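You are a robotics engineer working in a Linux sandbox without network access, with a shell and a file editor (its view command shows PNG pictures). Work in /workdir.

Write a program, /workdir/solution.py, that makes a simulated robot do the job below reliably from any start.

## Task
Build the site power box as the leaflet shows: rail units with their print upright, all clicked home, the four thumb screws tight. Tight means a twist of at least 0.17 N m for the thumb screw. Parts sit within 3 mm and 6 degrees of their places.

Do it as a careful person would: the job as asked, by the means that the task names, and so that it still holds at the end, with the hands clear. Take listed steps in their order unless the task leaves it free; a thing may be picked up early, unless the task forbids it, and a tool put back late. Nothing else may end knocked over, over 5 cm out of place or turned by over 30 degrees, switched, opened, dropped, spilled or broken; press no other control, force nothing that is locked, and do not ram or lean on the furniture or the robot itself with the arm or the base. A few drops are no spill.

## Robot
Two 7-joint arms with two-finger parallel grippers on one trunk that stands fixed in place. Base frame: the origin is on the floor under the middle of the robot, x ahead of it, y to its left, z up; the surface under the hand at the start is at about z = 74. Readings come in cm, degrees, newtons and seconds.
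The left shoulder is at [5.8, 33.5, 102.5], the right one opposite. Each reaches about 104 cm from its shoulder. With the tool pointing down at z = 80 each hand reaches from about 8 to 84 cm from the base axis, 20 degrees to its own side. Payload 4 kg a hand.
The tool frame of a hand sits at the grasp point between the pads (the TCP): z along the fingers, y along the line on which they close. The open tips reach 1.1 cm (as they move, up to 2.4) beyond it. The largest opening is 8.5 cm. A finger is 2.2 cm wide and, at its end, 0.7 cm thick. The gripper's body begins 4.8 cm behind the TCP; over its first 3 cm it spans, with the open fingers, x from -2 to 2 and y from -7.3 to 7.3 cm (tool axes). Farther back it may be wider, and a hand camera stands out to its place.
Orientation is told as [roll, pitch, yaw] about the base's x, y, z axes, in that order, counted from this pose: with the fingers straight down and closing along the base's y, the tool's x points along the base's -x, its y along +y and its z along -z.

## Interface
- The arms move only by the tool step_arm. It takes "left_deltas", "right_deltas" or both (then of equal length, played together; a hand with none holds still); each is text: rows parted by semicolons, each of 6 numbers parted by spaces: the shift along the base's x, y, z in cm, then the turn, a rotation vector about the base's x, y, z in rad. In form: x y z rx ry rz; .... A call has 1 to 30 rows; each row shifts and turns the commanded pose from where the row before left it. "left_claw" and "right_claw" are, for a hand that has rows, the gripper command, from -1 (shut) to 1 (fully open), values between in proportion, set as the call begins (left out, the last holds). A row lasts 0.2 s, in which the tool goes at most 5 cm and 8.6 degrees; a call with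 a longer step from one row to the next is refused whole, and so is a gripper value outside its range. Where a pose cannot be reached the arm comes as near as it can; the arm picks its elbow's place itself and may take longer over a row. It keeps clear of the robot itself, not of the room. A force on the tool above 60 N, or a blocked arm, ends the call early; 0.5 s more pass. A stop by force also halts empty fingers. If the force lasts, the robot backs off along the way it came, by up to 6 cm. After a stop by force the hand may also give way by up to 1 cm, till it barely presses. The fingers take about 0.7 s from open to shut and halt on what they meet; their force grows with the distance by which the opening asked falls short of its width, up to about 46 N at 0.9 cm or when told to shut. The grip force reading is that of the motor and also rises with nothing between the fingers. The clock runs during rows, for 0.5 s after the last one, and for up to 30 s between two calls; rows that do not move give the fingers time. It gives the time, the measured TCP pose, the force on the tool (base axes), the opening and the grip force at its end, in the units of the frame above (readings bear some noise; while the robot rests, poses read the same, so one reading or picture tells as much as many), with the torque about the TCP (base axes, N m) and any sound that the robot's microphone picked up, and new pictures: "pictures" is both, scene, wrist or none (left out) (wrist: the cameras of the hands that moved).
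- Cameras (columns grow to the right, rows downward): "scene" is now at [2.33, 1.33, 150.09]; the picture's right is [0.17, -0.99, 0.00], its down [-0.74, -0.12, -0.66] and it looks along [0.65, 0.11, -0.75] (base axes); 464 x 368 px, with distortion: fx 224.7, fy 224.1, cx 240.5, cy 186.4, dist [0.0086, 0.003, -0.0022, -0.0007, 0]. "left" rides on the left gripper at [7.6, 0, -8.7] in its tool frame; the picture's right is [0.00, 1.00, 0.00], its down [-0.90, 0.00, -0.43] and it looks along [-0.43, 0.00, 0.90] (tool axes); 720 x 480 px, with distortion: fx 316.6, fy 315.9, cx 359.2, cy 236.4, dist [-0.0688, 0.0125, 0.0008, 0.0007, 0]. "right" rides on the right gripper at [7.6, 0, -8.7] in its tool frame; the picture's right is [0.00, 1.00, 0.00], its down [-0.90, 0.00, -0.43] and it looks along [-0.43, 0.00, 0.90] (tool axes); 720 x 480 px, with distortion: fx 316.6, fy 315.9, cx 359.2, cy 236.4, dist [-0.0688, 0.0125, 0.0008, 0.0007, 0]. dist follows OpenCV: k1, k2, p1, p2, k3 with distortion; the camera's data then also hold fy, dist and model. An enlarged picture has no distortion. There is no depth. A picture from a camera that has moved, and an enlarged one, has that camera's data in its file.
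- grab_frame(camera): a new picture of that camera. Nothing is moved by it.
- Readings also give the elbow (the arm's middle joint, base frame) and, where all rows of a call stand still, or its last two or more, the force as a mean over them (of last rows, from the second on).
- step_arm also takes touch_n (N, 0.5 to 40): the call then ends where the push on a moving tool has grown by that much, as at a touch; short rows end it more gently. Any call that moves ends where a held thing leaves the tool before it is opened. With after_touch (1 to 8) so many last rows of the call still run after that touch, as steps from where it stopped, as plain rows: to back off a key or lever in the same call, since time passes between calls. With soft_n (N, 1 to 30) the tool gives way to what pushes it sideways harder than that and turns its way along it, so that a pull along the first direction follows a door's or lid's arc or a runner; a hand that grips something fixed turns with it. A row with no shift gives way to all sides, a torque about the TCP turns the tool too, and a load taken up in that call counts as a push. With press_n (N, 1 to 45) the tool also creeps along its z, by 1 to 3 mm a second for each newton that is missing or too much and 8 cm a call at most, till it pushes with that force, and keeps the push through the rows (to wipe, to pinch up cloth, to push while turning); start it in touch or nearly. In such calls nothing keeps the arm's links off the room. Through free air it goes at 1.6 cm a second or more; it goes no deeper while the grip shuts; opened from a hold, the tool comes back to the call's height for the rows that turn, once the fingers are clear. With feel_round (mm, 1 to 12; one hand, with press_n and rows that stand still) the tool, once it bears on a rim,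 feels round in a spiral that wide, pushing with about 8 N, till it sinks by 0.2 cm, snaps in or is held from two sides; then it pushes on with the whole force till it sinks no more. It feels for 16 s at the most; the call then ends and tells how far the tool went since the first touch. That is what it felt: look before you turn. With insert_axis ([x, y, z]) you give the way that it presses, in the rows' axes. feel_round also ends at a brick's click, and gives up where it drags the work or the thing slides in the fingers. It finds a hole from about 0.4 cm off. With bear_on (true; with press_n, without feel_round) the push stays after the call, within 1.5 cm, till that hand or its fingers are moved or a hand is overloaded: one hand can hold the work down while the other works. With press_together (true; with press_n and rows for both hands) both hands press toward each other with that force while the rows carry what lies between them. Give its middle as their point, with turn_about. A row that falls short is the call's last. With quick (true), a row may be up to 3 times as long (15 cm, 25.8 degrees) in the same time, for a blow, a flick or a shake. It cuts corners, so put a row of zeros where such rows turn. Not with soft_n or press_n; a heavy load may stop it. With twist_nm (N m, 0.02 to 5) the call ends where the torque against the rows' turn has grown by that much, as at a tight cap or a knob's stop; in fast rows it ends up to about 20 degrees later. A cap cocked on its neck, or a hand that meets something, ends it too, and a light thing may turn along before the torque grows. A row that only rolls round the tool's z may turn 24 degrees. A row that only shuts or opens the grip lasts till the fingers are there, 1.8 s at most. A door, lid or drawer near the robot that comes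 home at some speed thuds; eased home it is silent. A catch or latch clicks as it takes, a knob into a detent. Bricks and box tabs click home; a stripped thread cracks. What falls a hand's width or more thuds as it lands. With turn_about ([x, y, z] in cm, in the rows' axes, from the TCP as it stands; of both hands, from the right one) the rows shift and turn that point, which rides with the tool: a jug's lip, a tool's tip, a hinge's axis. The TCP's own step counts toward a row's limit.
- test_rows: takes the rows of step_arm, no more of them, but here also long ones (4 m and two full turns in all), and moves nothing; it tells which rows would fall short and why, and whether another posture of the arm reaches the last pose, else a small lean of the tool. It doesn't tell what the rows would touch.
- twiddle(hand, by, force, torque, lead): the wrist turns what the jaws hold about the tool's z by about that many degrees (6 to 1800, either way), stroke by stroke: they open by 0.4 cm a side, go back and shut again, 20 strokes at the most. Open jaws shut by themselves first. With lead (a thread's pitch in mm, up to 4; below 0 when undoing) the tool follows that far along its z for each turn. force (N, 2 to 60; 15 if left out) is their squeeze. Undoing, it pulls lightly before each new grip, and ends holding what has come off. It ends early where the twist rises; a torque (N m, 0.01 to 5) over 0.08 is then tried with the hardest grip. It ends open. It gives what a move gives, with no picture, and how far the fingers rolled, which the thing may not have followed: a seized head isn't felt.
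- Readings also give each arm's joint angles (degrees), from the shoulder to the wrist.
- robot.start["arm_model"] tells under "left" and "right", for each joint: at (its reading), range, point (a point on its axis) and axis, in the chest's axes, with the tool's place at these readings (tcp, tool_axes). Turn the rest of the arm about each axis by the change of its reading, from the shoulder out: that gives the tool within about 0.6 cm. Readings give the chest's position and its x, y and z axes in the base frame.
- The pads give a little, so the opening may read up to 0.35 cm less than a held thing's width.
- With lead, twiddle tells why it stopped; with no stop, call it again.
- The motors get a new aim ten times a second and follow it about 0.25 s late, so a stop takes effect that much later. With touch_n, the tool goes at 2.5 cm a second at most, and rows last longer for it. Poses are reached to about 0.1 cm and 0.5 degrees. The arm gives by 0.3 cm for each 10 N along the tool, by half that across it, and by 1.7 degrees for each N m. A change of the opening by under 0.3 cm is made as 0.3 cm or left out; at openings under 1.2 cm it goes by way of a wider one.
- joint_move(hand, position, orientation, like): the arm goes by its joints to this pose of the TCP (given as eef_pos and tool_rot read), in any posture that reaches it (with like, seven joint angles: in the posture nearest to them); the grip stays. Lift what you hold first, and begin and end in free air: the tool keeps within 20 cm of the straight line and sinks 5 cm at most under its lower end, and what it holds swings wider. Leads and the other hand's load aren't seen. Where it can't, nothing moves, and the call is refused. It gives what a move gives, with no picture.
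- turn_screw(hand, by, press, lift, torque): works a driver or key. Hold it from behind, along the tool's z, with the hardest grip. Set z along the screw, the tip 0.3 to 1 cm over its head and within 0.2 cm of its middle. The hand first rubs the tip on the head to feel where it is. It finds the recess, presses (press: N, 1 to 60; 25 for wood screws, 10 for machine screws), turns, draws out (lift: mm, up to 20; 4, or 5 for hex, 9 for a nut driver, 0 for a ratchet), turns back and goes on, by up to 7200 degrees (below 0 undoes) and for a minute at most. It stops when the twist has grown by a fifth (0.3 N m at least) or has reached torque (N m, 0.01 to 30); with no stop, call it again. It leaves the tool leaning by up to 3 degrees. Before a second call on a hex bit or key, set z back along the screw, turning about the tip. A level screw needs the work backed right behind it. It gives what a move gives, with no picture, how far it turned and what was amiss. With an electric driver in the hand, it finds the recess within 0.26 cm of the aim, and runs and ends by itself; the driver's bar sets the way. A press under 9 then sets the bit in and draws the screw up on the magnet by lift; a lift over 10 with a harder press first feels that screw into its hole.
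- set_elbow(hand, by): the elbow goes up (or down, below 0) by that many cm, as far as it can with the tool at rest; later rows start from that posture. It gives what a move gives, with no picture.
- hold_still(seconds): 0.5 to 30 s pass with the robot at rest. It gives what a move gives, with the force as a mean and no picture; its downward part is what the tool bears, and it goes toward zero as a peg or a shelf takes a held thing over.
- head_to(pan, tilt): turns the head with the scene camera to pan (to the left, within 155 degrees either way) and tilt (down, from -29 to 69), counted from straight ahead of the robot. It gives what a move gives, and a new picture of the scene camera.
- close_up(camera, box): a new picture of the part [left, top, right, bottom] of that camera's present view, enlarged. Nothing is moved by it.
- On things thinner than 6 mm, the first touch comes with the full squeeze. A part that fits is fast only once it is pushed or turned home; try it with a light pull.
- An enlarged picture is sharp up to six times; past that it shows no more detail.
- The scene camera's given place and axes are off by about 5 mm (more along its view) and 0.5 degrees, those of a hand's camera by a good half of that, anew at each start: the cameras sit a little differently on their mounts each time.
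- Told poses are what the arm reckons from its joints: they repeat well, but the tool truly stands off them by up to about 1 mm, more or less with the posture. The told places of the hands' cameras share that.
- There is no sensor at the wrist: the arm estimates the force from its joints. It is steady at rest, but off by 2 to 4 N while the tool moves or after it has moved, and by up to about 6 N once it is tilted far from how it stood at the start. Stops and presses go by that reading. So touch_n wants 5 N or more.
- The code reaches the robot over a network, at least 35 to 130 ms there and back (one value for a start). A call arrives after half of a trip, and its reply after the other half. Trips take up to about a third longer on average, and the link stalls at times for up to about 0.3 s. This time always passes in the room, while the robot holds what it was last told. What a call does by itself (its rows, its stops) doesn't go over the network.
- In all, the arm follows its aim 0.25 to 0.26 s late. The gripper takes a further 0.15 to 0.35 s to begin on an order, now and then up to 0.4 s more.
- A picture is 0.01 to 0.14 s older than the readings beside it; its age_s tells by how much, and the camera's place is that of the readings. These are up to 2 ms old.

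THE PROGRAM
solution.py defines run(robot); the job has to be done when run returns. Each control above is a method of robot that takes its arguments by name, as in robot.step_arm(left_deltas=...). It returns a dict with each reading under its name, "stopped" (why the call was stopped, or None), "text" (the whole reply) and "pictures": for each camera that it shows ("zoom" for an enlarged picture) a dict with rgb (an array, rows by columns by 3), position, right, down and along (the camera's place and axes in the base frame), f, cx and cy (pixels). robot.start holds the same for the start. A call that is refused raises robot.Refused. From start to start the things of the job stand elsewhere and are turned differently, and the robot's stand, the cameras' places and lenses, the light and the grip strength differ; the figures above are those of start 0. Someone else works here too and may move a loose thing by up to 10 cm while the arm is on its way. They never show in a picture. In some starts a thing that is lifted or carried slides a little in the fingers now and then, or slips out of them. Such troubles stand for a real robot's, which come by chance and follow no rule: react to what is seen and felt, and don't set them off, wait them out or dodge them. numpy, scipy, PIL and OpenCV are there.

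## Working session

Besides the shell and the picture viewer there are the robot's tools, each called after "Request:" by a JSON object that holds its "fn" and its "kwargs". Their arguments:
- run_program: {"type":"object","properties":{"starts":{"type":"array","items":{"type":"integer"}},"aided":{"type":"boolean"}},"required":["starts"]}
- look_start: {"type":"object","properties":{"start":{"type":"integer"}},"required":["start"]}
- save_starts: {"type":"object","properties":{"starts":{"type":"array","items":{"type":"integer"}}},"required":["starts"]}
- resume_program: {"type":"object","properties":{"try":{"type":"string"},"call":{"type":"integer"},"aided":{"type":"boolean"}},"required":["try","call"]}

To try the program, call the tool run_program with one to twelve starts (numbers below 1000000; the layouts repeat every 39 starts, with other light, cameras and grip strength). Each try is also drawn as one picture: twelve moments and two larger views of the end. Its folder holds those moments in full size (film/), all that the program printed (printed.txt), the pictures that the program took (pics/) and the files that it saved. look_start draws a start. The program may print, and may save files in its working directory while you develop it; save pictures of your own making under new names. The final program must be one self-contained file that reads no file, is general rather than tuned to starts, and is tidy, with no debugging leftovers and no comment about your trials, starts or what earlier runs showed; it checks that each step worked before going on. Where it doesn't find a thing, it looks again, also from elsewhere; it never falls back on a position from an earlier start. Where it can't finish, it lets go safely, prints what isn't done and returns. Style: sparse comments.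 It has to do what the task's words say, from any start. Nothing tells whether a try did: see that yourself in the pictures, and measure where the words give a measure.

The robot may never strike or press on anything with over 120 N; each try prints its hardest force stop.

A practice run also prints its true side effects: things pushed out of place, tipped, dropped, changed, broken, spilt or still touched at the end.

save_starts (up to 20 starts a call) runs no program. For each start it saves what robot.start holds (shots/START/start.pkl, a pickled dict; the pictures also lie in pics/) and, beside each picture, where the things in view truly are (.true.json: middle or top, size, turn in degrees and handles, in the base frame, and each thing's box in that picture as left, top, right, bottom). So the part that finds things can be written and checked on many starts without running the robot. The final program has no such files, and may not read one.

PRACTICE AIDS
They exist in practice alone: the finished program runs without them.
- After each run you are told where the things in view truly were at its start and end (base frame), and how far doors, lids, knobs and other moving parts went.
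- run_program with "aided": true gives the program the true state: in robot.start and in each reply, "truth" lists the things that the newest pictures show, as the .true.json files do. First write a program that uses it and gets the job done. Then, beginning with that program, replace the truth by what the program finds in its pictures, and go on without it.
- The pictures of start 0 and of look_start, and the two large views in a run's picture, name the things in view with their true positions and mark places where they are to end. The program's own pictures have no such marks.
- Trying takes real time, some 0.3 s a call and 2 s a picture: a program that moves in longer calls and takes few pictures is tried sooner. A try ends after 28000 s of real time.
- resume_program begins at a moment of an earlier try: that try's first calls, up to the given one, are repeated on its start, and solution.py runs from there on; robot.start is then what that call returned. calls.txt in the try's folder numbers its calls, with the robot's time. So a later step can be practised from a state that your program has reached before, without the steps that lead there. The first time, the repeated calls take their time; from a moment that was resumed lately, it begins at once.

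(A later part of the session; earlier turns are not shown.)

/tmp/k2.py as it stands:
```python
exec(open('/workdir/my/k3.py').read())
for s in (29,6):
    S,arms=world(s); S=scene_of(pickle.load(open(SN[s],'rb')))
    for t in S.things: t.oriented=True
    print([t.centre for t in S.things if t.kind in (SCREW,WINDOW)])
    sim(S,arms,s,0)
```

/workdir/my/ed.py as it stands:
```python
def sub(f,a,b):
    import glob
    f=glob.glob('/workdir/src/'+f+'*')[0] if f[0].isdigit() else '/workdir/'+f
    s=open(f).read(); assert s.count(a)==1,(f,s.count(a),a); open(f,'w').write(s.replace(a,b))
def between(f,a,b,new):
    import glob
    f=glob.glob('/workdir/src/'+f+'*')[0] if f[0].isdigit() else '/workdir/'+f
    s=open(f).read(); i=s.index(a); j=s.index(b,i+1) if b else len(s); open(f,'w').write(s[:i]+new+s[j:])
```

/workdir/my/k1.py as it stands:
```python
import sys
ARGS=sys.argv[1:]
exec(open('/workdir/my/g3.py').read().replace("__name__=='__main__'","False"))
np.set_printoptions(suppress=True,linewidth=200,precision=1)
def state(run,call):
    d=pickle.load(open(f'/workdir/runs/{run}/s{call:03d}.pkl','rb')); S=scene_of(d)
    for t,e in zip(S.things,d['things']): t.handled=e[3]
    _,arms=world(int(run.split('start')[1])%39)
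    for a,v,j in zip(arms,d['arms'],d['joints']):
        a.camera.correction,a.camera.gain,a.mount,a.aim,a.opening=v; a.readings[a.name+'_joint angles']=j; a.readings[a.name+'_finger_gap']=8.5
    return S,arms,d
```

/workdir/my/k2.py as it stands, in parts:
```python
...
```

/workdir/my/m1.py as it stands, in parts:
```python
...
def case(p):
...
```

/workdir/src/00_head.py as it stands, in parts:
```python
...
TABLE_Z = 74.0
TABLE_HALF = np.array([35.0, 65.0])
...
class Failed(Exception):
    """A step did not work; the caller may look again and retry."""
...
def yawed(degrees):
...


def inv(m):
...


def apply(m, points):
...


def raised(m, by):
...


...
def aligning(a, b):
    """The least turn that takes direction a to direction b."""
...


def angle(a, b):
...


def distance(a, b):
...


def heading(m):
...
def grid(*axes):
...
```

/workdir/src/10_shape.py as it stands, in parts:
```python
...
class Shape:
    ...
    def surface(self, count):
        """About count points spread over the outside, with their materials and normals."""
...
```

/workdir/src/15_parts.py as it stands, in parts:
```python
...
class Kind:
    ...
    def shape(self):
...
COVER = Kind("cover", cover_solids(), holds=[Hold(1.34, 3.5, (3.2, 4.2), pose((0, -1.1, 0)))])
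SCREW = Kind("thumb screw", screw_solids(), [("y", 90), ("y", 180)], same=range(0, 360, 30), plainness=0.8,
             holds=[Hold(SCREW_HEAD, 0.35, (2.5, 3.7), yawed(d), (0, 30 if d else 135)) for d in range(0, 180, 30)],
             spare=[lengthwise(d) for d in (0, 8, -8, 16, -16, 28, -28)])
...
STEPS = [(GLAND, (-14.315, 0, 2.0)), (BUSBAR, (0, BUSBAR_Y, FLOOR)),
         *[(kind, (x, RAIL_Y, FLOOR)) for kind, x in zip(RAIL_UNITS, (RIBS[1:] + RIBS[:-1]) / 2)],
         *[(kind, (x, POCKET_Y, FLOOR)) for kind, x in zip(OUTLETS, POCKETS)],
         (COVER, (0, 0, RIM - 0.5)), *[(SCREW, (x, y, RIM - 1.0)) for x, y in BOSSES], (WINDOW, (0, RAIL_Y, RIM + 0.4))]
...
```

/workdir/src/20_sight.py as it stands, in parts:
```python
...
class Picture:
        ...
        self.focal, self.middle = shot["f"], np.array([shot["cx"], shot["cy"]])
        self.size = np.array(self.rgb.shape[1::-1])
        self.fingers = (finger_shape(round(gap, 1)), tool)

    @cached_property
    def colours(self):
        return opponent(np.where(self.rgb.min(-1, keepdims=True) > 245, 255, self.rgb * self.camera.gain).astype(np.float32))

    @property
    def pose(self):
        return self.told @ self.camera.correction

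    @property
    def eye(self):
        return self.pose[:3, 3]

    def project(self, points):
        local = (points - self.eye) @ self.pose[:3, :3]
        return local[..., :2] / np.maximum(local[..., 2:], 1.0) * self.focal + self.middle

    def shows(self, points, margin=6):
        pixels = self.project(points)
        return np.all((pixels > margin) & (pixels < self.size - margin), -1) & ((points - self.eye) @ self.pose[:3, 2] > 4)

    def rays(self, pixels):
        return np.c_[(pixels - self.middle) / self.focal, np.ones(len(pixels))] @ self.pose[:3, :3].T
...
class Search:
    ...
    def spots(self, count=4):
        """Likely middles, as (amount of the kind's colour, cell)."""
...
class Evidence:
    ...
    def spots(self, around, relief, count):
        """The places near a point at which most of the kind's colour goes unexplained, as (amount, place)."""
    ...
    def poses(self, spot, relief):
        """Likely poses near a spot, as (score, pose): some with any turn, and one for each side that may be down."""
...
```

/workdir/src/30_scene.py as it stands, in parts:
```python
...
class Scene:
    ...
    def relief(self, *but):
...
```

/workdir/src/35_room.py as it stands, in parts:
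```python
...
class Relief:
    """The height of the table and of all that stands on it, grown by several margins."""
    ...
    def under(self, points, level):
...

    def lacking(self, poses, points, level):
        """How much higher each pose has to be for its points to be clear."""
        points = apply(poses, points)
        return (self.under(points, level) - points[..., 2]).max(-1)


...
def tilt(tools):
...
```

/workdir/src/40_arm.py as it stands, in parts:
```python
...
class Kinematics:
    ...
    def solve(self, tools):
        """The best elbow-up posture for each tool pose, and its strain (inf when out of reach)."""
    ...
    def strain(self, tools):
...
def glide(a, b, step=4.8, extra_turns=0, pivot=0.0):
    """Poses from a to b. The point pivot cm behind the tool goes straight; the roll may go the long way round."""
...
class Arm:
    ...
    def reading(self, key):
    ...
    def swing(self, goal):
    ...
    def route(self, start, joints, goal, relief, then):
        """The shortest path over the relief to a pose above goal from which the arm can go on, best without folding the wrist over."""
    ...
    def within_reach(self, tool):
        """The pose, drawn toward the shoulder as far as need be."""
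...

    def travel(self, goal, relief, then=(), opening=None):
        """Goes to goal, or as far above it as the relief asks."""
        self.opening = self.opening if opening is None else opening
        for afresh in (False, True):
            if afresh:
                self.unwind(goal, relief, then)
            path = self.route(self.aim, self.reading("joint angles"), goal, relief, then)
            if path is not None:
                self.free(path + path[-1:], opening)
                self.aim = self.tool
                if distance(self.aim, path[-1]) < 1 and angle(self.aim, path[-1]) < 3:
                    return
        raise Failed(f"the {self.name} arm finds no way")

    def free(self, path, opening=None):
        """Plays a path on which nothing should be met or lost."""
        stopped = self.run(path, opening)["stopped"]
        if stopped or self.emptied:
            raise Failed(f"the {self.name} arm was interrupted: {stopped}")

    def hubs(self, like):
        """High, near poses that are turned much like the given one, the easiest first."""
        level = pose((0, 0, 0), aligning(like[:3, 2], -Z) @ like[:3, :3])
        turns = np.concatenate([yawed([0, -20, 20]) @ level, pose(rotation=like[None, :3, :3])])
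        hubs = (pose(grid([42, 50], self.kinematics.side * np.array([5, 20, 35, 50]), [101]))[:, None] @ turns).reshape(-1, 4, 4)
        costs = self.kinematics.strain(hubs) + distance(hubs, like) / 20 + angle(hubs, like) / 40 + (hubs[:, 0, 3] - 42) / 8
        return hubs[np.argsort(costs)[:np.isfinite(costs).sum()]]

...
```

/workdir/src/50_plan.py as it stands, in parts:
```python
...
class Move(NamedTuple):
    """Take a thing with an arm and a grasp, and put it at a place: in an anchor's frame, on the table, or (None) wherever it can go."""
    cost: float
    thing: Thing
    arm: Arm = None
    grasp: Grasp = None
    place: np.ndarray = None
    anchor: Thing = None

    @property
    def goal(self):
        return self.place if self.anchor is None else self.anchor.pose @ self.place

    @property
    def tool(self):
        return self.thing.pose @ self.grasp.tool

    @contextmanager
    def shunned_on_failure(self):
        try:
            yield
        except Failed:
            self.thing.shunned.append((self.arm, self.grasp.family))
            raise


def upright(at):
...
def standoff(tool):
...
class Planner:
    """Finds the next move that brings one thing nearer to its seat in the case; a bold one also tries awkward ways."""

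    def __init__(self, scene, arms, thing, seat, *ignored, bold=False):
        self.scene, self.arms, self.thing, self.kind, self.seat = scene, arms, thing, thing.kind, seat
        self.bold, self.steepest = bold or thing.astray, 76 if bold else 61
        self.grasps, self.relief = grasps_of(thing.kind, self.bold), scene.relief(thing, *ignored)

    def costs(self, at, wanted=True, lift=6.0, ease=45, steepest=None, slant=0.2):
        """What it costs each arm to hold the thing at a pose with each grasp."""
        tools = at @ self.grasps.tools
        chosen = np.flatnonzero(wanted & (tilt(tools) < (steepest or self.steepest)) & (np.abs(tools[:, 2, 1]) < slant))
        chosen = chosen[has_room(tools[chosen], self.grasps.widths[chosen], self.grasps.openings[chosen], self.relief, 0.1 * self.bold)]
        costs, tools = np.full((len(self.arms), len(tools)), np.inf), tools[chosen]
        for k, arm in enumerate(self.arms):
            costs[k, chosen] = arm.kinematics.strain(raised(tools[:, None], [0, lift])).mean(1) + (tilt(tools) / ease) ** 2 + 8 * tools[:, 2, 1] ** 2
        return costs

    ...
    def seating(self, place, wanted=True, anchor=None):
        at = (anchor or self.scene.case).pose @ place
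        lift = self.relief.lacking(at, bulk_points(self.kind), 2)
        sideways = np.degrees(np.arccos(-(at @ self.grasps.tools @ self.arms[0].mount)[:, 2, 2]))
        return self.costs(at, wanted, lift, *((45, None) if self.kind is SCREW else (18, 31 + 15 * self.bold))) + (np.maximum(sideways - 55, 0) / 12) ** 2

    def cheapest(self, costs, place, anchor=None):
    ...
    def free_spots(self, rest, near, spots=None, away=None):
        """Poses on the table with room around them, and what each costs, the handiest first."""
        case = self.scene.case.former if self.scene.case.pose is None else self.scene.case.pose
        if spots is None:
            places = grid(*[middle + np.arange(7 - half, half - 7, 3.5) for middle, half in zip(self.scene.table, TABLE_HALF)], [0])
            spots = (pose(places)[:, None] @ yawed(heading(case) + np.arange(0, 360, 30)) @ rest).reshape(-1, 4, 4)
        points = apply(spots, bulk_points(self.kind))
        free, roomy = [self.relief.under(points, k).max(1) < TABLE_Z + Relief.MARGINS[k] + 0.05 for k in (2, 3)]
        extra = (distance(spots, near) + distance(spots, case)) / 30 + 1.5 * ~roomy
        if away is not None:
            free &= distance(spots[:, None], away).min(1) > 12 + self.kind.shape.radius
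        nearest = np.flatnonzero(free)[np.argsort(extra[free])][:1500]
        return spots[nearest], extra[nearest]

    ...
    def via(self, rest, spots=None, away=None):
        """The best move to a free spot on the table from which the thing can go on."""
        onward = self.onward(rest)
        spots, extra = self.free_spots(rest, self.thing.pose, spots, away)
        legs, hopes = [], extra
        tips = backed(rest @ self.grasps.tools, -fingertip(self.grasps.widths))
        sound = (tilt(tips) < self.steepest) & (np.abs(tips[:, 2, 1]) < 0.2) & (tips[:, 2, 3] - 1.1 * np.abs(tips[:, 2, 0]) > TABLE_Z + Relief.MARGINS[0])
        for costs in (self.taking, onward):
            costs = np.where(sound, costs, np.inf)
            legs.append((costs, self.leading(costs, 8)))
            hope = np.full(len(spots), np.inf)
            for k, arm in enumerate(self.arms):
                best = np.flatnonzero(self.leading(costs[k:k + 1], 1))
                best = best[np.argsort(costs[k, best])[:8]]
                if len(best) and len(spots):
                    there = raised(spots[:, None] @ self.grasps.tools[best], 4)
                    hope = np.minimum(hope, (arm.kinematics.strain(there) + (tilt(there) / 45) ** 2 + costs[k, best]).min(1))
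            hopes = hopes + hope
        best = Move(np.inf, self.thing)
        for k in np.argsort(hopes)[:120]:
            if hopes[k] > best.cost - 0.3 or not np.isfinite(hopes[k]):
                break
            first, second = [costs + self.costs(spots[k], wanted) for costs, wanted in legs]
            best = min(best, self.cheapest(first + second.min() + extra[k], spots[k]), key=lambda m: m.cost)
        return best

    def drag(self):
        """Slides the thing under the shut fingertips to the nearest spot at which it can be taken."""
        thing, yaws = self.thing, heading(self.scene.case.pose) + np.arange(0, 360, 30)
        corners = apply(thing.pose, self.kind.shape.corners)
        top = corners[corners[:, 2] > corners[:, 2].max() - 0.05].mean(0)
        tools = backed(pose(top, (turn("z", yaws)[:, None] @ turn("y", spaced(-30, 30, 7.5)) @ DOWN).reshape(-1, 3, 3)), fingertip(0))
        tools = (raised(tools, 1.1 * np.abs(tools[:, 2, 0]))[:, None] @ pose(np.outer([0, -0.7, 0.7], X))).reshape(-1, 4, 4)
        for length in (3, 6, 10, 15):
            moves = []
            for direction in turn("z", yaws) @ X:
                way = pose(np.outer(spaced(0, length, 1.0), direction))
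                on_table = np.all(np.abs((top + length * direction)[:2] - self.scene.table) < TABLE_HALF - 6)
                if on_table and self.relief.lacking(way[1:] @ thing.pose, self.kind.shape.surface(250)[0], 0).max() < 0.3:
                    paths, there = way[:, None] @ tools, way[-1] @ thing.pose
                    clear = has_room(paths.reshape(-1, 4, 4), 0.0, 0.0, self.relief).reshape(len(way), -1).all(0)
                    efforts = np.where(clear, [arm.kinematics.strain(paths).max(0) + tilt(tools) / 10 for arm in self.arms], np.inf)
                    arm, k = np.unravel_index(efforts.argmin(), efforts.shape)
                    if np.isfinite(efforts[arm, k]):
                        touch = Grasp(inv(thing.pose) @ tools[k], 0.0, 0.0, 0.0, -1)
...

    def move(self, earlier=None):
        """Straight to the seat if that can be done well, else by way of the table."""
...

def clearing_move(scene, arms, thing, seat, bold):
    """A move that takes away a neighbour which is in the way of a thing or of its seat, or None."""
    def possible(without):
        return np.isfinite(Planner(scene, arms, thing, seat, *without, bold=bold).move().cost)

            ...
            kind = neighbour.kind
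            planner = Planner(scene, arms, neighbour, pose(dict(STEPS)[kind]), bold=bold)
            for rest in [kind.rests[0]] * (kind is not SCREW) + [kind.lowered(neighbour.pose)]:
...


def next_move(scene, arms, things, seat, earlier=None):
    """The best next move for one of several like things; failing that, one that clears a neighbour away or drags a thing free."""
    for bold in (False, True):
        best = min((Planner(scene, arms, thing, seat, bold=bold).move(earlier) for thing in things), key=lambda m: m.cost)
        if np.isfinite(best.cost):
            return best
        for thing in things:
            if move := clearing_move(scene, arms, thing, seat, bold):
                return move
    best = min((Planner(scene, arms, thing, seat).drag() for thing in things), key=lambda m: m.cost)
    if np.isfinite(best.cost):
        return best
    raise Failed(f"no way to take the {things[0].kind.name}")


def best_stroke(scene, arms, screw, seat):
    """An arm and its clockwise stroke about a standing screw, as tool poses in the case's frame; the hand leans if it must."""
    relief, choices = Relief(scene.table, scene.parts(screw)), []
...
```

View /workdir/my/m.png

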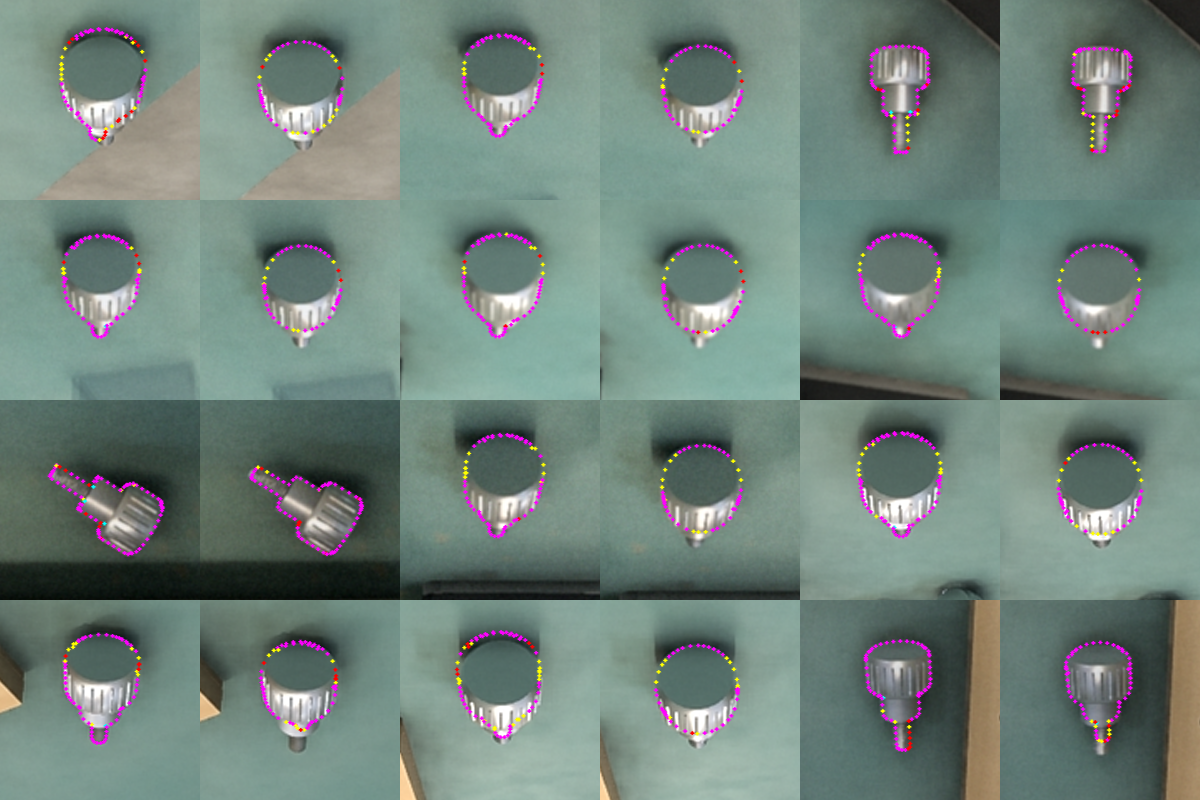

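```bash
cd /workdir
grep -h -A1 '^  joints' runs/023_start58/log.txt runs/023_start61/log.txt runs/023_start62/log.txt runs/023_start63/log.txt | grep -v '^--' | sed 's/position=.*|/|/' | cut -c1-170 | head -60
cat > /tmp/a.py <<'E'
exec(open('/workdir/my/k2.py').read())
S,arms,d=state('026_start72',797)
t=[t for t in S.known if t.kind is SCREW][0]
seat=raised(pose(STEPS[len(S.case.seated)][1]),.6)
m=next_move(S,arms,[t],seat); a=m.arm; print(a.name,m.cost,tilt(m.tool),m.anchor is not None)
R=S.relief(t); goal=m.goal@m.grasp.tool; start=raised(m.tool,1.5); print(start[:3,3],goal[:3,3],start[:3,2],goal[:3,2])
a.held,a.hold,a.grasp,a.opening=t,inv(m.grasp.tool),m.grasp,0; a.readings[a.name+'_finger_gap']=2.2
j=a.kinematics.solve(start)[0]; print(j,a.kinematics.solve(goal)[0])
print('direct',a.route(start,j,goal,R,()) is not None)
for hub in a.hubs(goal)[:24]:
    second=a.route(hub,a.kinematics.solve(hub)[0],goal,R,())
    first=second and a.route(start,j,hub,R,[*second,goal])
    print(hub[:3,3],round(tilt(hub)),round(heading(hub)),second and len(second),first and len(first))
E
python /tmp/a.py
```

```text
  joints [  7.3  21.9 -14.8  94.9 -27.   65.5 -80.2] like [-6.8, 40.7, -22.5, 87.6, -40.1, 83.5, 126.6] [ 42.   5. 101.] [ 0. 60. 55.]
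  joints [  7.3  21.9 -14.8  94.9 -27.   65.5 -80.2] like [-23.1, 41.1, -22.3, 86.6, -30.7, 94.9, 134.5] [ 42.  20. 101.] [ 0. 60. 55.]
  joints [  7.3  21.9 -14.8  94.9 -27.   65.5 -80.2] like [-3.5, 49.6, -19.3, 67.8, -39.1, 92.3, 120.7] [ 50.   5. 101.] [ 0. 60. 55.]
#121 277s joint | [ 49.97   5.01 100.96] t60 F[-1.  2. -6.] g4.50  
  joints [ 24.9  23.6 -19.5  85.    8.4  73.3  39.6] like [-63.4, 29.0, 0.0, 107.6, -53.2, 82.8, 140.5] [ 42. -50. 101.] [   0.   60. -130.]
#168 380s joint | [ 41.97 -50.   101.02] t60 F[ 1. -3.  1.] g5.64  
  joints [ 15.8  19.3  55.8  98.  -16.7  71.5  43.9] like [19.8, 12.5, -0.0, 99.2, 0.0, 68.3, -143.5] [ 42.  20. 101.] [ -0.  -0. -56.]
#235 524s joint | [ 42.01  19.98 100.97] t0 F[-2.  4. -0.] g8.53  
  joints [  50.7   22.3   18.9   86.3   -7.4   73.  -154.4] like [9.3, 18.9, -0.0, 109.2, -53.5, 61.3, 116.6] [ 42.   5. 101.] [ 0. 45. 85.]
  joints [  50.7   22.3   18.9   86.3   -7.4   73.  -154.4] like [-13.1, 19.5, -0.0, 108.3, -44.2, 74.8, 128.8] [ 42.  20. 101.] [ 0. 45. 85.]
  joints [  50.7   22.3   18.9   86.3   -7.4   73.  -154.4] like [7.7, 27.9, -0.0, 94.4, -50.7, 66.0, 112.4] [ 50.   5. 101.] [ 0. 45. 85.]
#245 567s joint | [ 49.97   5.02 101.01] t45 F[-2.  4. -4.] g4.50  
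  joints [ 24.9  23.1 -19.3  85.5   8.3  72.7  39.9] like [-57.9, 8.5, -0.0, 123.9, -58.1, 54.9, 117.6] [ 42. -50. 101.] [  -0.   45. -159.]
#292 660s joint | [ 41.96 -50.09 100.97] t45 F[2. 0. 1.] g5.61  
  joints [-51.7  46.  -72.7  97.9  -1.7  68.1 -86. ] like [10.3, 27.7, -0.0, 94.7, -44.5, 77.1, 123.2] [ 42.  -5. 101.] [  0.  45. -65.]
#602 1311s joint | [ 41.97  -4.98 101.01] t45 F[-2. -4.  0.] g2.17  
  joints [  95.7   40.1   55.3   88.5   12.9   71.8 -100.9] like [-25.3, 14.4, 0.0, 96.6, -0.0, 69.0, 25.3] [ 42.  50. 101.] [  0.   0. 180.]
#890 1816s joint | [ 42.02  50.03 101.03] t0 F[-1. -0.  0.] g8.49  
  joints [ 23.9  20.1  36.8 100.6  19.4  68.1  75.2] like [35.8, 29.3, -0.0, 107.0, 47.2, 87.6, -144.1] [ 42. -35. 101.] [ 0. 60. 94.]
#79 215s joint | [ 42.03 -34.99 101.01] t60 F[-1.  1. -2.] g4.48  
  joints [ -84.7   64.8 -102.1  108.9   27.1   62.8   54.1] like [-37.5, 18.3, -0.0, 110.1, -42.5, 76.4, 131.5] [ 42. -35. 101.] [   0.   45. -106.]
#114 289s joint | [ 41.98 -34.96 101.01] t45 F[ 1. -1. -1.] g8.48  
  joints [-29.8  29.1 -59.1  92.4   9.3  76.3 102.1] like [-58.1, 17.4, -0.0, 111.4, -48.2, 69.4, -55.1] [ 42. -50. 101.] [  0. -45.  41.]
#214 492s joint | [ 41.93 -50.05 101.01] t45 F[ 1.  2. -2.] g5.52  
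  joints [-58.   17.3   0.3 111.8 -48.3  69.3 -54.8] like [52.6, 19.9, 0.0, 107.6, 43.7, 75.6, -129.2] [ 42. -20. 101.] [  0.  45. 124.]
#222 511s joint | [ 42.05 -19.94 101.  ] t45 F[-1. -0. -2.] g4.48  
  joints [-91.2  26.9 -46.8 106.9 -29.5  60.9 -70.4] like [52.6, 19.9, -0.0, 107.6, 43.7, 75.6, -129.2] [ 42. -20. 101.] [  0.  45. 124.]
#306 688s joint | [ 42.02 -19.98 101.09] t45 F[ 0.  0. -1.] g4.51  
  joints [-108.2   34.5  -92.2  114.2   20.6   44.2 -149.1] like [1.9, 25.0, 0.0, 115.1, -68.2, 68.7, 136.6] [ 42.  -5. 101.] [ -0.  60. -86.]
  joints [-108.2   34.5  -92.2  114.2   20.6   44.2 -149.1] like [-19.9, 27.3, -0.0, 110.7, -53.0, 82.2, 142.0] [ 42. -20. 101.] [ -0.  60. -86.]
#683 1517s joint | [ 42.03 -19.92 101.05] t60 F[ 1.  1. -1.] g2.16  
  joints [-31.5  14.9  -8.1  96.2   2.4  69.2  22.9] like [-53.8, 18.8, -0.0, 126.5, -85.5, 55.7, 139.1] [ 50. -50. 101.] [  -0.   60. -162.]
#141 348s joint | [ 49.98 -49.98 101.03] t60 F[-2.  4.  0.] g8.53  
  joints [-12.9  39.8  -5.9  86.4 -94.9  21.1 112.9] like [49.8, 7.6, -0.0, 113.9, 29.8, 37.8, 122.0] [ 42.  -5. 101.] [  0. -30.  12.]
#149 368s joint | [ 41.95  -5.04 100.97] t30 F[-1.  4. -2.] g4.50  
  joints [-56.5  31.1 -36.3  96.8 -22.5  79.8 123.7] like [6.3, 16.9, -48.9, 119.1, 80.3, 38.6, 79.7] [ 50.  -5. 101.] [  0. -45.  12.]
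#190 456s joint | [ 50.09  -4.97 100.98] t45 F[-1.  3. -0.] g4.50  
  joints [-61.1  21.2 -48.7  95.3  16.1  71.1   9.1] like [-56.7, 34.5, -25.9, 101.1, -35.8, 83.8, 134.6] [ 42. -35. 101.] [ -0.  60. -92.]
#213 511s joint | [ 42.05 -35.03 100.99] t60 F[-2.  3. -5.] g8.53  
  joints [111.1  13.5  77.  117.1  -7.   31.2 -14.2] like [-16.1, 16.4, -46.4, 99.2, 12.6, 69.7, 138.8] [ 42. -20. 101.] [ 0. -0. -8.]
#275 650s joint | [ 42.05 -19.93 101.06] t0 F[-3.  0. -2.] g4.53  
  joints [-22.8  39.  -90.  103.9  46.7  60.2 -19.4] like [2.7, 25.3, -0.0, 114.5, -79.9, 58.1, -47.1] [ 50.   5. 101.] [  0. -60. -78.]
#330 782s joint | [ 49.96   5.01 100.98] t60 F[ 0. -2. -0.] g4.31  
  joints [146.  -24.4 108.1 100.8  24.3  72.8 -44.2] like [37.9, 21.9, 0.0, 85.8, -0.0, 72.3, -102.9] [ 42.  -5. 101.] [  0.   0. 115.]
#13 26s joint | [ 42.01  -5.02 101.05] t0 F[ 1. -0.  1.] g8.53  
  joints [ 90.2  33.   83.3 118.2  15.5  49.5  90.1] like [51.9, 21.4, -0.0, 105.2, 42.2, 77.8, -130.3] [ 42. -20. 101.] [  0.  45. 120.]
#116 276s joint | [ 41.96 -19.98 101.02] t45 F[ 0.  1. -0.] g4.53  
  joints [-76.5  11.6 -20.7 121.2 -52.9  54.4 -63.3] like [43.7, 14.6, 0.0, 115.6, 58.8, 52.4, -112.5] [ 50. -20. 101.] [  0.  45. 150.]
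#255 537s joint | [ 50.01 -19.98 101.01] t45 F[-2. -1. -1.] g4.53  
  joints [-66.4  24.4 -59.5  95.4  22.6  72.9   1.6] like [-20.9, 25.7, -0.0, 113.9, -55.2, 79.7, 142.0] [ 42. -20. 101.] [  0.  60. -90.]
#282 592s joint | [ 42.05 -19.99 101.05] t60 F[ 0. -1. -1.] g4.53  
  joints [ -46.2   55.1  -81.9  117.7   -6.2   25.3 -101.3] like [-25.3, 14.4, 0.0, 96.6, 0.0, 69.0, 25.3] [ 42.  50. 101.] [  0.   0. 180.]
#318 685s joint | [ 41.98  49.96 100.95] t0 F[ 2. -2.  0.] g5.45  
  joints [-35.   34.3 -57.1  91.   -0.8  77.5 -74.2] like [-21.0, 25.7, -0.0, 113.9, -55.2, 79.7, 142.0] [ 42. -20. 101.] [  0.  60. -90.]
#502 1066s joint | [ 42.01 -20.03 101.09] t60 F[ 1. -2. -1.] g2.15  
right 5.028495381052532 30.000000000000004 True
[75.1 -7.8 78.4] [68.1 21.5 83. ] [ 0.3  0.4 -0.9] [ 0.   0.9 -0.5]
[  11.6   59.6    0.    66.6  -35.5   36.7 -110.3] [ 24.   74.3  -0.   45.  -71.6  56.4 107.1]
direct True
[ 42.  -5. 101.] 60 90 10 None
[ 42. -20. 101.] 60 90 12 28
[ 50.  -5. 101.] 60 90 9 28
[ 42. -35. 101.] 60 90 15 28
[ 50. -20. 101.] 60 90 11 28
[ 42.  -5. 101.] 0 90 9 29
[ 42.  -5. 101.] 0 110 9 32
[ 42.  -5. 101.] 0 70 9 27
[ 42. -20. 101.] 0 90 12 29
[ 50. -35. 101.] 60 90 14 28
[ 42. -20. 101.] 0 110 12 32
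[ 42. -20. 101.] 0 70 12 27
[ 50.  -5. 101.] 0 90 8 29
[ 50.  -5. 101.] 0 110 9 32
[ 50.  -5. 101.] 0 70 9 27
[ 42. -35. 101.] 0 90 15 29
[ 42. -35. 101.] 0 110 15 32
[ 42. -35. 101.] 0 70 15 27
[ 50. -20. 101.] 0 90 11 29
[ 50. -20. 101.] 0 70 11 27
[ 50. -20. 101.] 0 110 11 32
[ 42. -50. 101.] 60 90 18 28
[ 42. -50. 101.] 0 90 18 29
[ 42. -50. 101.] 0 70 18 27
```

```bash
cd /workdir; cp -r src /tmp/src_026; cat > /tmp/e.py <<'E'
from ed import *
# --- relief edge distance
sub('35','''    def lacking(self, poses, points, level):''','''    def brink(self, poses):
        """By how much poses are too near the table's edge for a part that may fall and tumble there."""
        return np.maximum(20 - np.min(TABLE_HALF - np.abs(poses[..., :2, 3] - self.origin - TABLE_HALF), -1), 0)

    def lacking(self, poses, points, level):''')
# --- arm routing
between('40','    def travel(self','    def free(self','''    def travel(self, goal, relief, then=(), opening=None):
        """Goes to goal, or as far above it as the relief asks."""
        self.opening = self.opening if opening is None else opening
        for remedy in (None, self.detour, self.unwind):
            if remedy:
                remedy(goal, relief, then)
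            path = self.route(self.aim, self.reading("joint angles"), goal, relief, then)
            if path is not None:
                self.free(path + path[-1:], opening)
                self.aim = self.tool
                if distance(self.aim, path[-1]) < 1 and angle(self.aim, path[-1]) < 3:
                    return
        raise Failed(f"the {self.name} arm finds no way")

''')
between('40','    def hubs(self',None,'''    def hubs(self, like, relief, height=101):
        """Easy poses that are turned much like the given one, the best first."""
        level = pose((0, 0, 0), aligning(like[:3, 2], -Z) @ like[:3, :3])
        turns = np.concatenate([yawed([0, -20, 20]) @ level, pose(rotation=like[None, :3, :3])])
        places = grid([42, 50, 58], self.kinematics.side * np.array([5, 20, 35, 50]), [height])
        hubs = (pose(places)[:, None] @ turns).reshape(-1, 4, 4)
        costs = self.kinematics.strain(hubs) + distance(hubs, like) / 20 + angle(hubs, like) / 40
        costs += relief.brink(hubs) / 4 if self.held else hubs[:, 0, 3] / 8
        return hubs[np.argsort(costs)[:np.isfinite(costs).sum()]]

    def springboards(self, goal, relief, then, height=101):
        """Hubs from which goal can be reached in their best posture, each with its path."""
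        paths = ((hub, self.route(hub, self.kinematics.solve(hub)[0], goal, relief, then)) for hub in self.hubs(goal, relief, height)[:16])
        return list(itertools.islice(((hub, path) for hub, path in paths if path), 7))

    def detour(self, goal, relief, then):
        """Goes to a low hub from which goal can be reached, if there is one."""
        for hub, onward in self.springboards(goal, relief, then, 88):
            if path := self.route(self.aim, self.reading("joint angles"), hub, relief, [*onward, goal, *then]):
                return self.free(path + path[-1:])

    def unwind(self, goal, relief, then):
        """Takes a fresh posture, high above the table, from which goal can be reached."""
        fresh = self.springboards(goal, relief, then)
        if not fresh:
            raise Failed(f"the {self.name} arm finds no way")
        inward = pose((42, self.kinematics.side * np.clip(self.aim[1, 3] * self.kinematics.side, 15, 50), 101), self.aim[:3, :3])
        joints = self.reading("joint angles")
        paths = (self.route(self.aim, joints, hub, relief, ()) for hub in [*self.hubs(self.aim, relief)[:6], inward])
        self.free(next(filter(None, paths), None) or glide(self.aim, raised(self.aim, max(0, 101 - self.aim[2, 3]))))
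        for hub, _ in fresh:
            with suppress(Failed):
                return self.swing(hub)
''')
# --- planner
sub('50','''        except Failed:
            self.thing.shunned.append((self.arm, self.grasp.family))
            raise
''','''        except Failed:
            if not self.arm.emptied:
                self.thing.shunned.append((self.arm, self.grasp.family))
            raise
''')
sub('50','''    """Finds the next move that brings one thing nearer to its seat in the case; a bold one also tries awkward ways."""

    def __init__(self, scene, arms, thing, seat, *ignored, bold=False):
        self.scene, self.arms, self.thing, self.kind, self.seat = scene, arms, thing, thing.kind, seat
        self.bold, self.steepest = bold or thing.astray, 76 if bold else 61
''','''    """Finds the next move that brings one thing nearer to its seat; given some leeway for the fingers, it also tries awkward ways."""

    def __init__(self, scene, arms, thing, seat, *ignored, leeway=0.0):
        self.scene, self.arms, self.thing, self.kind, self.seat = scene, arms, thing, thing.kind, seat
        self.leeway, self.steepest = max(leeway, 0.1 * thing.astray), 76 if leeway else 61
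        self.bold = self.leeway > 0
''')
sub('50','self.relief, 0.1 * self.bold)]','self.relief, self.leeway)]')
sub('50','/ 30 + 1.5 * ~roomy','/ 30 + 1.5 * ~roomy + self.relief.brink(spots) / 4')
sub('50','''        legs, hopes = [], extra
''','''        if upright(rest):
            extra = extra + angle(spots[:, None], self.scene.case.pose @ self.kind.same).min(1) / 120
        legs, hopes = [], extra
''')
sub('50','''        sound = (tilt(tips) < self.steepest) & (np.abs(tips[:, 2, 1]) < 0.2) & (tips[:, 2, 3] - 1.1 * np.abs(tips[:, 2, 0]) > TABLE_Z + Relief.MARGINS[0])
''','''        lowest = tips[:, 2, 3] - 1.1 * np.abs(tips[:, 2, 0]) + self.leeway
        sound = (tilt(tips) < self.steepest) & (np.abs(tips[:, 2, 1]) < 0.2) & (lowest > TABLE_Z + Relief.MARGINS[0])
''')
sub('50','''        for length in (3, 6, 10, 15):
''','''        skin = self.kind.shape.surface(250)[0]
        skin = skin[self.relief.under(apply(thing.pose, skin), 0) < apply(thing.pose, skin)[:, 2] + 0.2]
        for length in (3, 6, 10, 15):
''')
sub('50','self.kind.shape.surface(250)[0], 0).max() < 0.3','skin, 0).max() < 0.3')
sub('50','def clearing_move(scene, arms, thing, seat, bold):','def clearing_move(scene, arms, thing, seat, leeway):')
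sub('50','*without, bold=bold)','*without, leeway=leeway)')
sub('50','pose(dict(STEPS)[kind]), bold=bold)','pose(dict(STEPS)[kind]), leeway=leeway)')
between('50','def next_move','def best_stroke','''def next_move(scene, arms, things, seat, earlier=None):
    """The best next move for one of several like things; failing that, one that clears a neighbour away or drags a thing free."""
    def choices():
        for leeway in (0.0, 0.1):
            yield [Planner(scene, arms, thing, seat, leeway=leeway).move(earlier) for thing in things]
            yield from ([clearing_move(scene, arms, thing, seat, leeway)] for thing in things)
        yield [Planner(scene, arms, thing, seat).drag() for thing in things if thing.handled < 4]
        yield [Planner(scene, arms, thing, seat, leeway=0.3).move(earlier) for thing in things]
        yield [Planner(scene, arms, thing, seat).drag() for thing in things]

    for moves in choices():
        if moves := [move for move in moves if move and np.isfinite(move.cost)]:
            return min(moves, key=lambda m: m.cost)
    raise Failed(f"no way to take the {things[0].kind.name}")


''')
sub('50','''        return self.costs(at, wanted, lift, *((45, None) if self.kind is SCREW else (18, 31 + 15 * self.bold))) + (np.maximum(sideways - 55, 0) / 12) ** 2
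''','''        unseen = (np.maximum(sideways - 55, 0) / 12) ** 2
        if self.kind is SCREW:
            return self.costs(at, wanted, lift) + unseen + 1.5 * (sideways < 28)
        return self.costs(at, wanted, lift, 18, 31 + 15 * self.bold) + unseen
''')
sub('50','''    @contextmanager
''','''    @property
    def viewpoint(self):
        """From where the thing is checked before it is taken; a screw shows best from above."""
        tool = self.tool
        if self.thing.kind is SCREW and (tool @ self.arm.mount)[2, 2] > -0.7:
            tool = pose(tool[:3, 3], aligning(tool[:3, 2], -Z) @ tool[:3, :3])
        return self.arm.within_reach(standoff(tool))

    @contextmanager
''')
# --- screw rests
sub('15','[("y", 90), ("y", 180)], same','[("y", 90), ("y", 72), ("y", 180)], same')
E
PYTHONPATH=/workdir/my python /tmp/e.py; sed -n '/^class Search/,$p' src/20_sight.py; grep -n "rests" src/*.py
```

```text
class Search:
    """Matches a kind's outline and colours against the parts of a picture that nothing known explains."""

    def __init__(self, kind, picture, known, table):
        self.kind, self.picture, shape = kind, picture, kind.shape
        self.cell = max(0.16, shape.radius / 32)
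        self.scale = min(1.0, (picture.eye[2] - TABLE_Z) / picture.focal / self.cell)
        colours = cv2.resize(picture.colours, None, fx=self.scale, fy=self.scale, interpolation=cv2.INTER_AREA)
        taken = np.zeros(colours.shape[:2], np.uint8)
        for other, at in known + [picture.fingers]:
            if picture.shows(apply(at, other.corners), -300).any():
                layer = np.zeros_like(taken)
                picture.paint(layer, other, at, self.scale)
                taken |= layer
        pixels = grid(np.arange(taken.shape[0]), np.arange(taken.shape[1]))[:, ::-1]
        self.places = picture.on_level((pixels + 0.5) / self.scale - 0.5, TABLE_Z + min(shape.centre[2], 2)).reshape(*taken.shape, 3)
        self.free = free = (taken == 0) & np.all(np.abs(self.places[..., :2] - table) < TABLE_HALF - 0.3, -1)
        self.bare = bare = likeness(colours, 0, False)
        self.materials = list(dict.fromkeys([kind.colour, *shape.material[~shape.hollow]]))
        suits = [np.maximum(likeness(colours, m), 0.6 * likeness(colours, m, False)) for m in self.materials]
        suits = [s ** 4 / (s ** 3 + bare ** 3 + 1e-9) for s in suits]
        self.gains = [np.float32((1.25 * s - 0.25 - 0.7 * bare * (1 - s)) * free) for s in suits]
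        self.own = np.float32(suits[0] * free)

    def spots(self, count=4):
        """Likely middles, as (amount of the kind's colour, cell)."""
        size = max(self.kind.shape.radius * 0.35, 0.6) / self.cell
        amount = cv2.GaussianBlur(self.own, (0, 0), size, borderType=cv2.BORDER_CONSTANT)
        rows, columns = np.nonzero((amount >= cv2.dilate(amount, np.ones((int(size) * 2 + 1,) * 2))) & (amount > 0.04))
        return sorted(((amount[r, c], (r, c)) for r, c in zip(rows, columns)), reverse=True)[:count]

    def best(self, cell):
        """The best pose near a cell for each way of lying, as (score, pose)."""
        picture, shape, results = self.picture, self.kind.shape, []
        room = int(shape.radius * 0.75 / self.cell) + 3
        ring = np.ones((2 * int(0.6 / self.cell + 1) + 1,) * 2, np.uint8)
        for rest in self.kind.rests[self.kind is SCREW:]:
            turns = spaced(0, 360, min(15, 50 / shape.radius + 1))[:-1]
            level = apply(rest, shape.centre)[2]
            middle = picture.on_level((np.array([cell[::-1]]) + 0.5) / self.scale - 0.5, level)[0]
            poses = pose(middle * (1, 1, 0), turn("z", turns)) @ rest
            pixels = (picture.project(apply(poses, shape.corners)).reshape(-1, 2) + 0.5) * self.scale - 0.5
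            low = np.maximum(pixels.min(0), -200).astype(int) - len(ring)
            width, height = np.minimum(pixels.max(0), np.add(self.own.shape[::-1], 200)).astype(int) + len(ring) - low
            shift = np.float32([[1, 0, room - low[0]], [0, 1, room - low[1]]])
            windows = [cv2.warpAffine(g, shift, (width + 2 * room, height + 2 * room)) for g in self.gains + [self.own]]
            trials = []
            for at in poses:
                labels = np.zeros((height, width), np.uint8)
                picture.paint(labels, shape, at, self.scale, low)
                body = np.uint8(labels > 0)
                masks = [labels == m + 1 for m in self.materials] + [-0.7 * (cv2.dilate(body, ring) - body)]
                scores = sum(cv2.matchTemplate(w, np.float32(m), cv2.TM_CCORR) for w, m in zip(windows, masks))
                _, score, _, place = cv2.minMaxLoc(scores)
                there = picture.on_level(picture.project(middle)[None] + np.subtract(place, room) / self.scale, level)[0]
                trials.append((score * self.cell ** 2, pose(there - middle) @ at))
            results.append(max(trials, key=lambda trial: trial[0]))
        return results


class Evidence:
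    """For each pixel of some pictures: how much better a kind's materials explain it than the things known."""
    STEP = 4

    def __init__(self, kind, pictures, known, table):
        self.kind, self.pictures, self.maps = kind, pictures, []
        for picture in pictures:
            size = picture.size // self.STEP
            colours = cv2.resize(picture.colours[:size[1] * self.STEP, :size[0] * self.STEP], tuple(size), interpolation=cv2.INTER_AREA)
            rays = picture.rays((grid(np.arange(size[1]), np.arange(size[0]))[:, ::-1] + 0.5) * self.STEP - 0.5)
            chunks = [cast(known + [picture.fingers], picture.eye, picture.eye + 20 * part) for part in np.array_split(rays, 8)]
            depth, material, normal, owner = [np.concatenate(v).reshape(*size[::-1], *v[0].shape[1:]) for v in zip(*chunks)]
            rays = rays.reshape(normal.shape)
            beyond = (owner < 0) & np.any(np.abs((picture.eye + 20 * depth[..., None] * rays)[..., :2] - table) > TABLE_HALF - 0.4, -1)
            brightest = np.full(len(MATERIALS), 255.0)
            for m in np.unique(material[material != BLACK]):
                brightest[m] = 1.1 * np.percentile(colours[material == m, 0], 75)
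            usual = 0
            for shift in ((0, 0), (0, 1), (0, -1), (1, 0), (-1, 0)):
                m, n = np.roll(material, shift, (0, 1)), np.roll(normal, shift, (0, 1))
                glare = np.maximum(colours[..., 0] / brightest[m] - 1, 0) / 0.12
                usual = np.maximum(usual, picture.suits(colours, m, n, rays) * np.exp(-glare ** 2 / 2))
            usual = np.maximum(usual, beyond * likeness(colours, MATERIALS.index("steel"), False))
            gains = np.zeros((len(MATERIALS), *size[::-1]), np.float32)
            for m in set(kind.shape.material) - {-1}:
                gains[m] = np.log((np.maximum(likeness(colours, m), 0.6 * likeness(colours, m, False)) + 0.1) / (usual + 0.1))
            self.maps.append((gains, np.float32(20 * depth)))

    def lookup(self, picture, points, depth):
        """The cells of points in a picture, and whether nothing known hides them there."""
        local = apply(np.float32(inv(picture.pose)), points).astype(np.float32)
        cells = (local[..., :2] / np.maximum(local[..., 2:], 1) * picture.focal + picture.middle + 0.5) / self.STEP
        columns, rows = [np.clip(cells[..., k], 0, depth.shape[1 - k] - 1).astype(int) for k in (0, 1)]
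        return rows, columns, (np.abs(cells[..., 0] - columns) < 1) & (np.abs(cells[..., 1] - rows) < 1) & (local[..., 2] < depth[rows, columns] + 0.6)

    def scores(self, poses, count=250):
        points, material, normal = self.kind.shape.surface(count)
        placed, total = apply(poses, points), 0
        for picture, (gains, depth) in zip(self.pictures, self.maps):
            rows, columns, shown = self.lookup(picture, placed, depth)
            facing = unit(apply(inv(poses), picture.eye[None])[:, 0] - self.kind.shape.centre) @ normal.T
            total += np.mean(gains[material, rows, columns] * shown * np.maximum(facing, 0), 1)
        return total

    def spots(self, around, relief, count):
        """The places near a point at which most of the kind's colour goes unexplained, as (amount, place)."""
        amounts, shape = 0, self.kind.shape
        places = around + grid(spaced(-24, 24, 0.6), spaced(-24, 24, 0.6), [0])
        places[:, 2] = relief.under(places, 0) + min(shape.centre[2], 2)
        for picture, (gains, depth) in zip(self.pictures, self.maps):
            size = 0.4 * shape.radius * picture.focal / self.STEP / np.linalg.norm(places.mean(0) - picture.eye)
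            rows, columns, shown = self.lookup(picture, places, depth)
            amounts += np.sqrt(cv2.GaussianBlur(np.maximum(gains[self.kind.colour], 0), (0, 0), size)[rows, columns] * shown)
        amounts *= np.exp(-(np.linalg.norm((places - around)[:, :2], axis=1) / 32) ** 2)
        for _ in range(count):
            yield amounts.max() / len(self.pictures), (best := places[amounts.argmax()])
            amounts *= np.linalg.norm(places - best, axis=1) > 1.3 * shape.radius

    def poses(self, spot, relief):
        """Likely poses near a spot, as (score, pose): some with any turn, and one for each side that may be down."""
        sides = np.concatenate([turn("x", (0, 90, 180, 270)), turn("y", (90, 270))])
        found = self.breed(spot, relief, Rotation.random(3000, 0).as_matrix(), np.ones(3), 40, 4)
        return found + [best for side in sides for best in self.breed(spot, relief, turn("z", np.arange(0, 360, 0.7)) @ side, (0.2, 0.2, 1), 8, 1)]

    def breed(self, spot, relief, turns, freedom, width, count):
        """Improves poses that rest on the relief by random changes, keeping unlike ones."""
        shape, random = self.kind.shape, np.random.default_rng(0)
        middles = spot + 0.25 * shape.radius * random.normal(size=(len(turns), 3))
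        points = apply(pose(middles - turns @ shape.centre, turns), shape.surface(250)[0])
        middles[:, 2] += np.percentile(relief.under(points, 0) - points[..., 2], 97, axis=1)
        for spread in (0.3, 0.25, 0.2, 0.15, 0.1, 0.07, 0.05, 0):
            poses = pose(middles - turns @ shape.centre, turns)
            points = apply(poses, shape.surface(250)[0])
            sunk = relief.under(points, 0) - points[..., 2]
            scores = self.scores(poses) - 2 * np.clip(sunk - 0.3, 0, 1).mean(1) - 0.1 * np.maximum(-0.3 - sunk.max(1), 0)
            kept, open_ = [], np.ones(len(poses), bool)
            while len(kept) < (width if spread else count) and open_.any():
                kept.append(k := np.flatnonzero(open_)[scores[open_].argmax()])
                open_ &= (np.linalg.norm(middles - middles[k], axis=1) > (spread or 0.3) * shape.radius) | (angle(turns, turns[k]) > (100 * spread or 25))
            parents = np.r_[kept, np.repeat(kept, np.linspace(40, 10, len(kept)).astype(int))]
            steps = spread * random.normal(size=(2, len(parents), 3)) * (np.arange(len(parents)) >= len(kept))[:, None]
            turns, middles = spin(steps[0] * freedom) @ turns[parents], middles[parents] + 0.4 * shape.radius * steps[1]
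        return list(zip(scores[kept], poses[kept]))
src/15_parts.py:108:    def rests(self):
src/15_parts.py:121:        """The nearest pose in which it rests on the table."""
src/15_parts.py:122:        rests = (self.rests[:, None] @ self.alike[:2]).reshape(-1, 4, 4)
src/15_parts.py:123:        rest = rests[np.argmax(rests[:, 2, :3] @ at[2, :3])]
src/20_sight.py:314:        for rest in self.kind.rests[self.kind is SCREW:]:
src/50_plan.py:108:        tools = self.kind.rests[0] @ self.grasps.tools
src/50_plan.py:129:        rests, moves = (self.kind.rests[self.kind is SCREW:, None] @ self.kind.alike).reshape(-1, 4, 4), []
src/50_plan.py:130:        for rest, penalty in [(rest, 2 * (not upright(rest))) for rest in rests] + [(hanging, 15)]:
src/50_plan.py:206:        moves = [direct._replace(cost=direct.cost + 10 * (not thing.oriented))] + ([] if kind is SCREW else [self.via(kind.rests[0])])
src/50_plan.py:226:            for rest in [kind.rests[0]] * (kind is not SCREW) + [kind.lowered(neighbour.pose)]:
```

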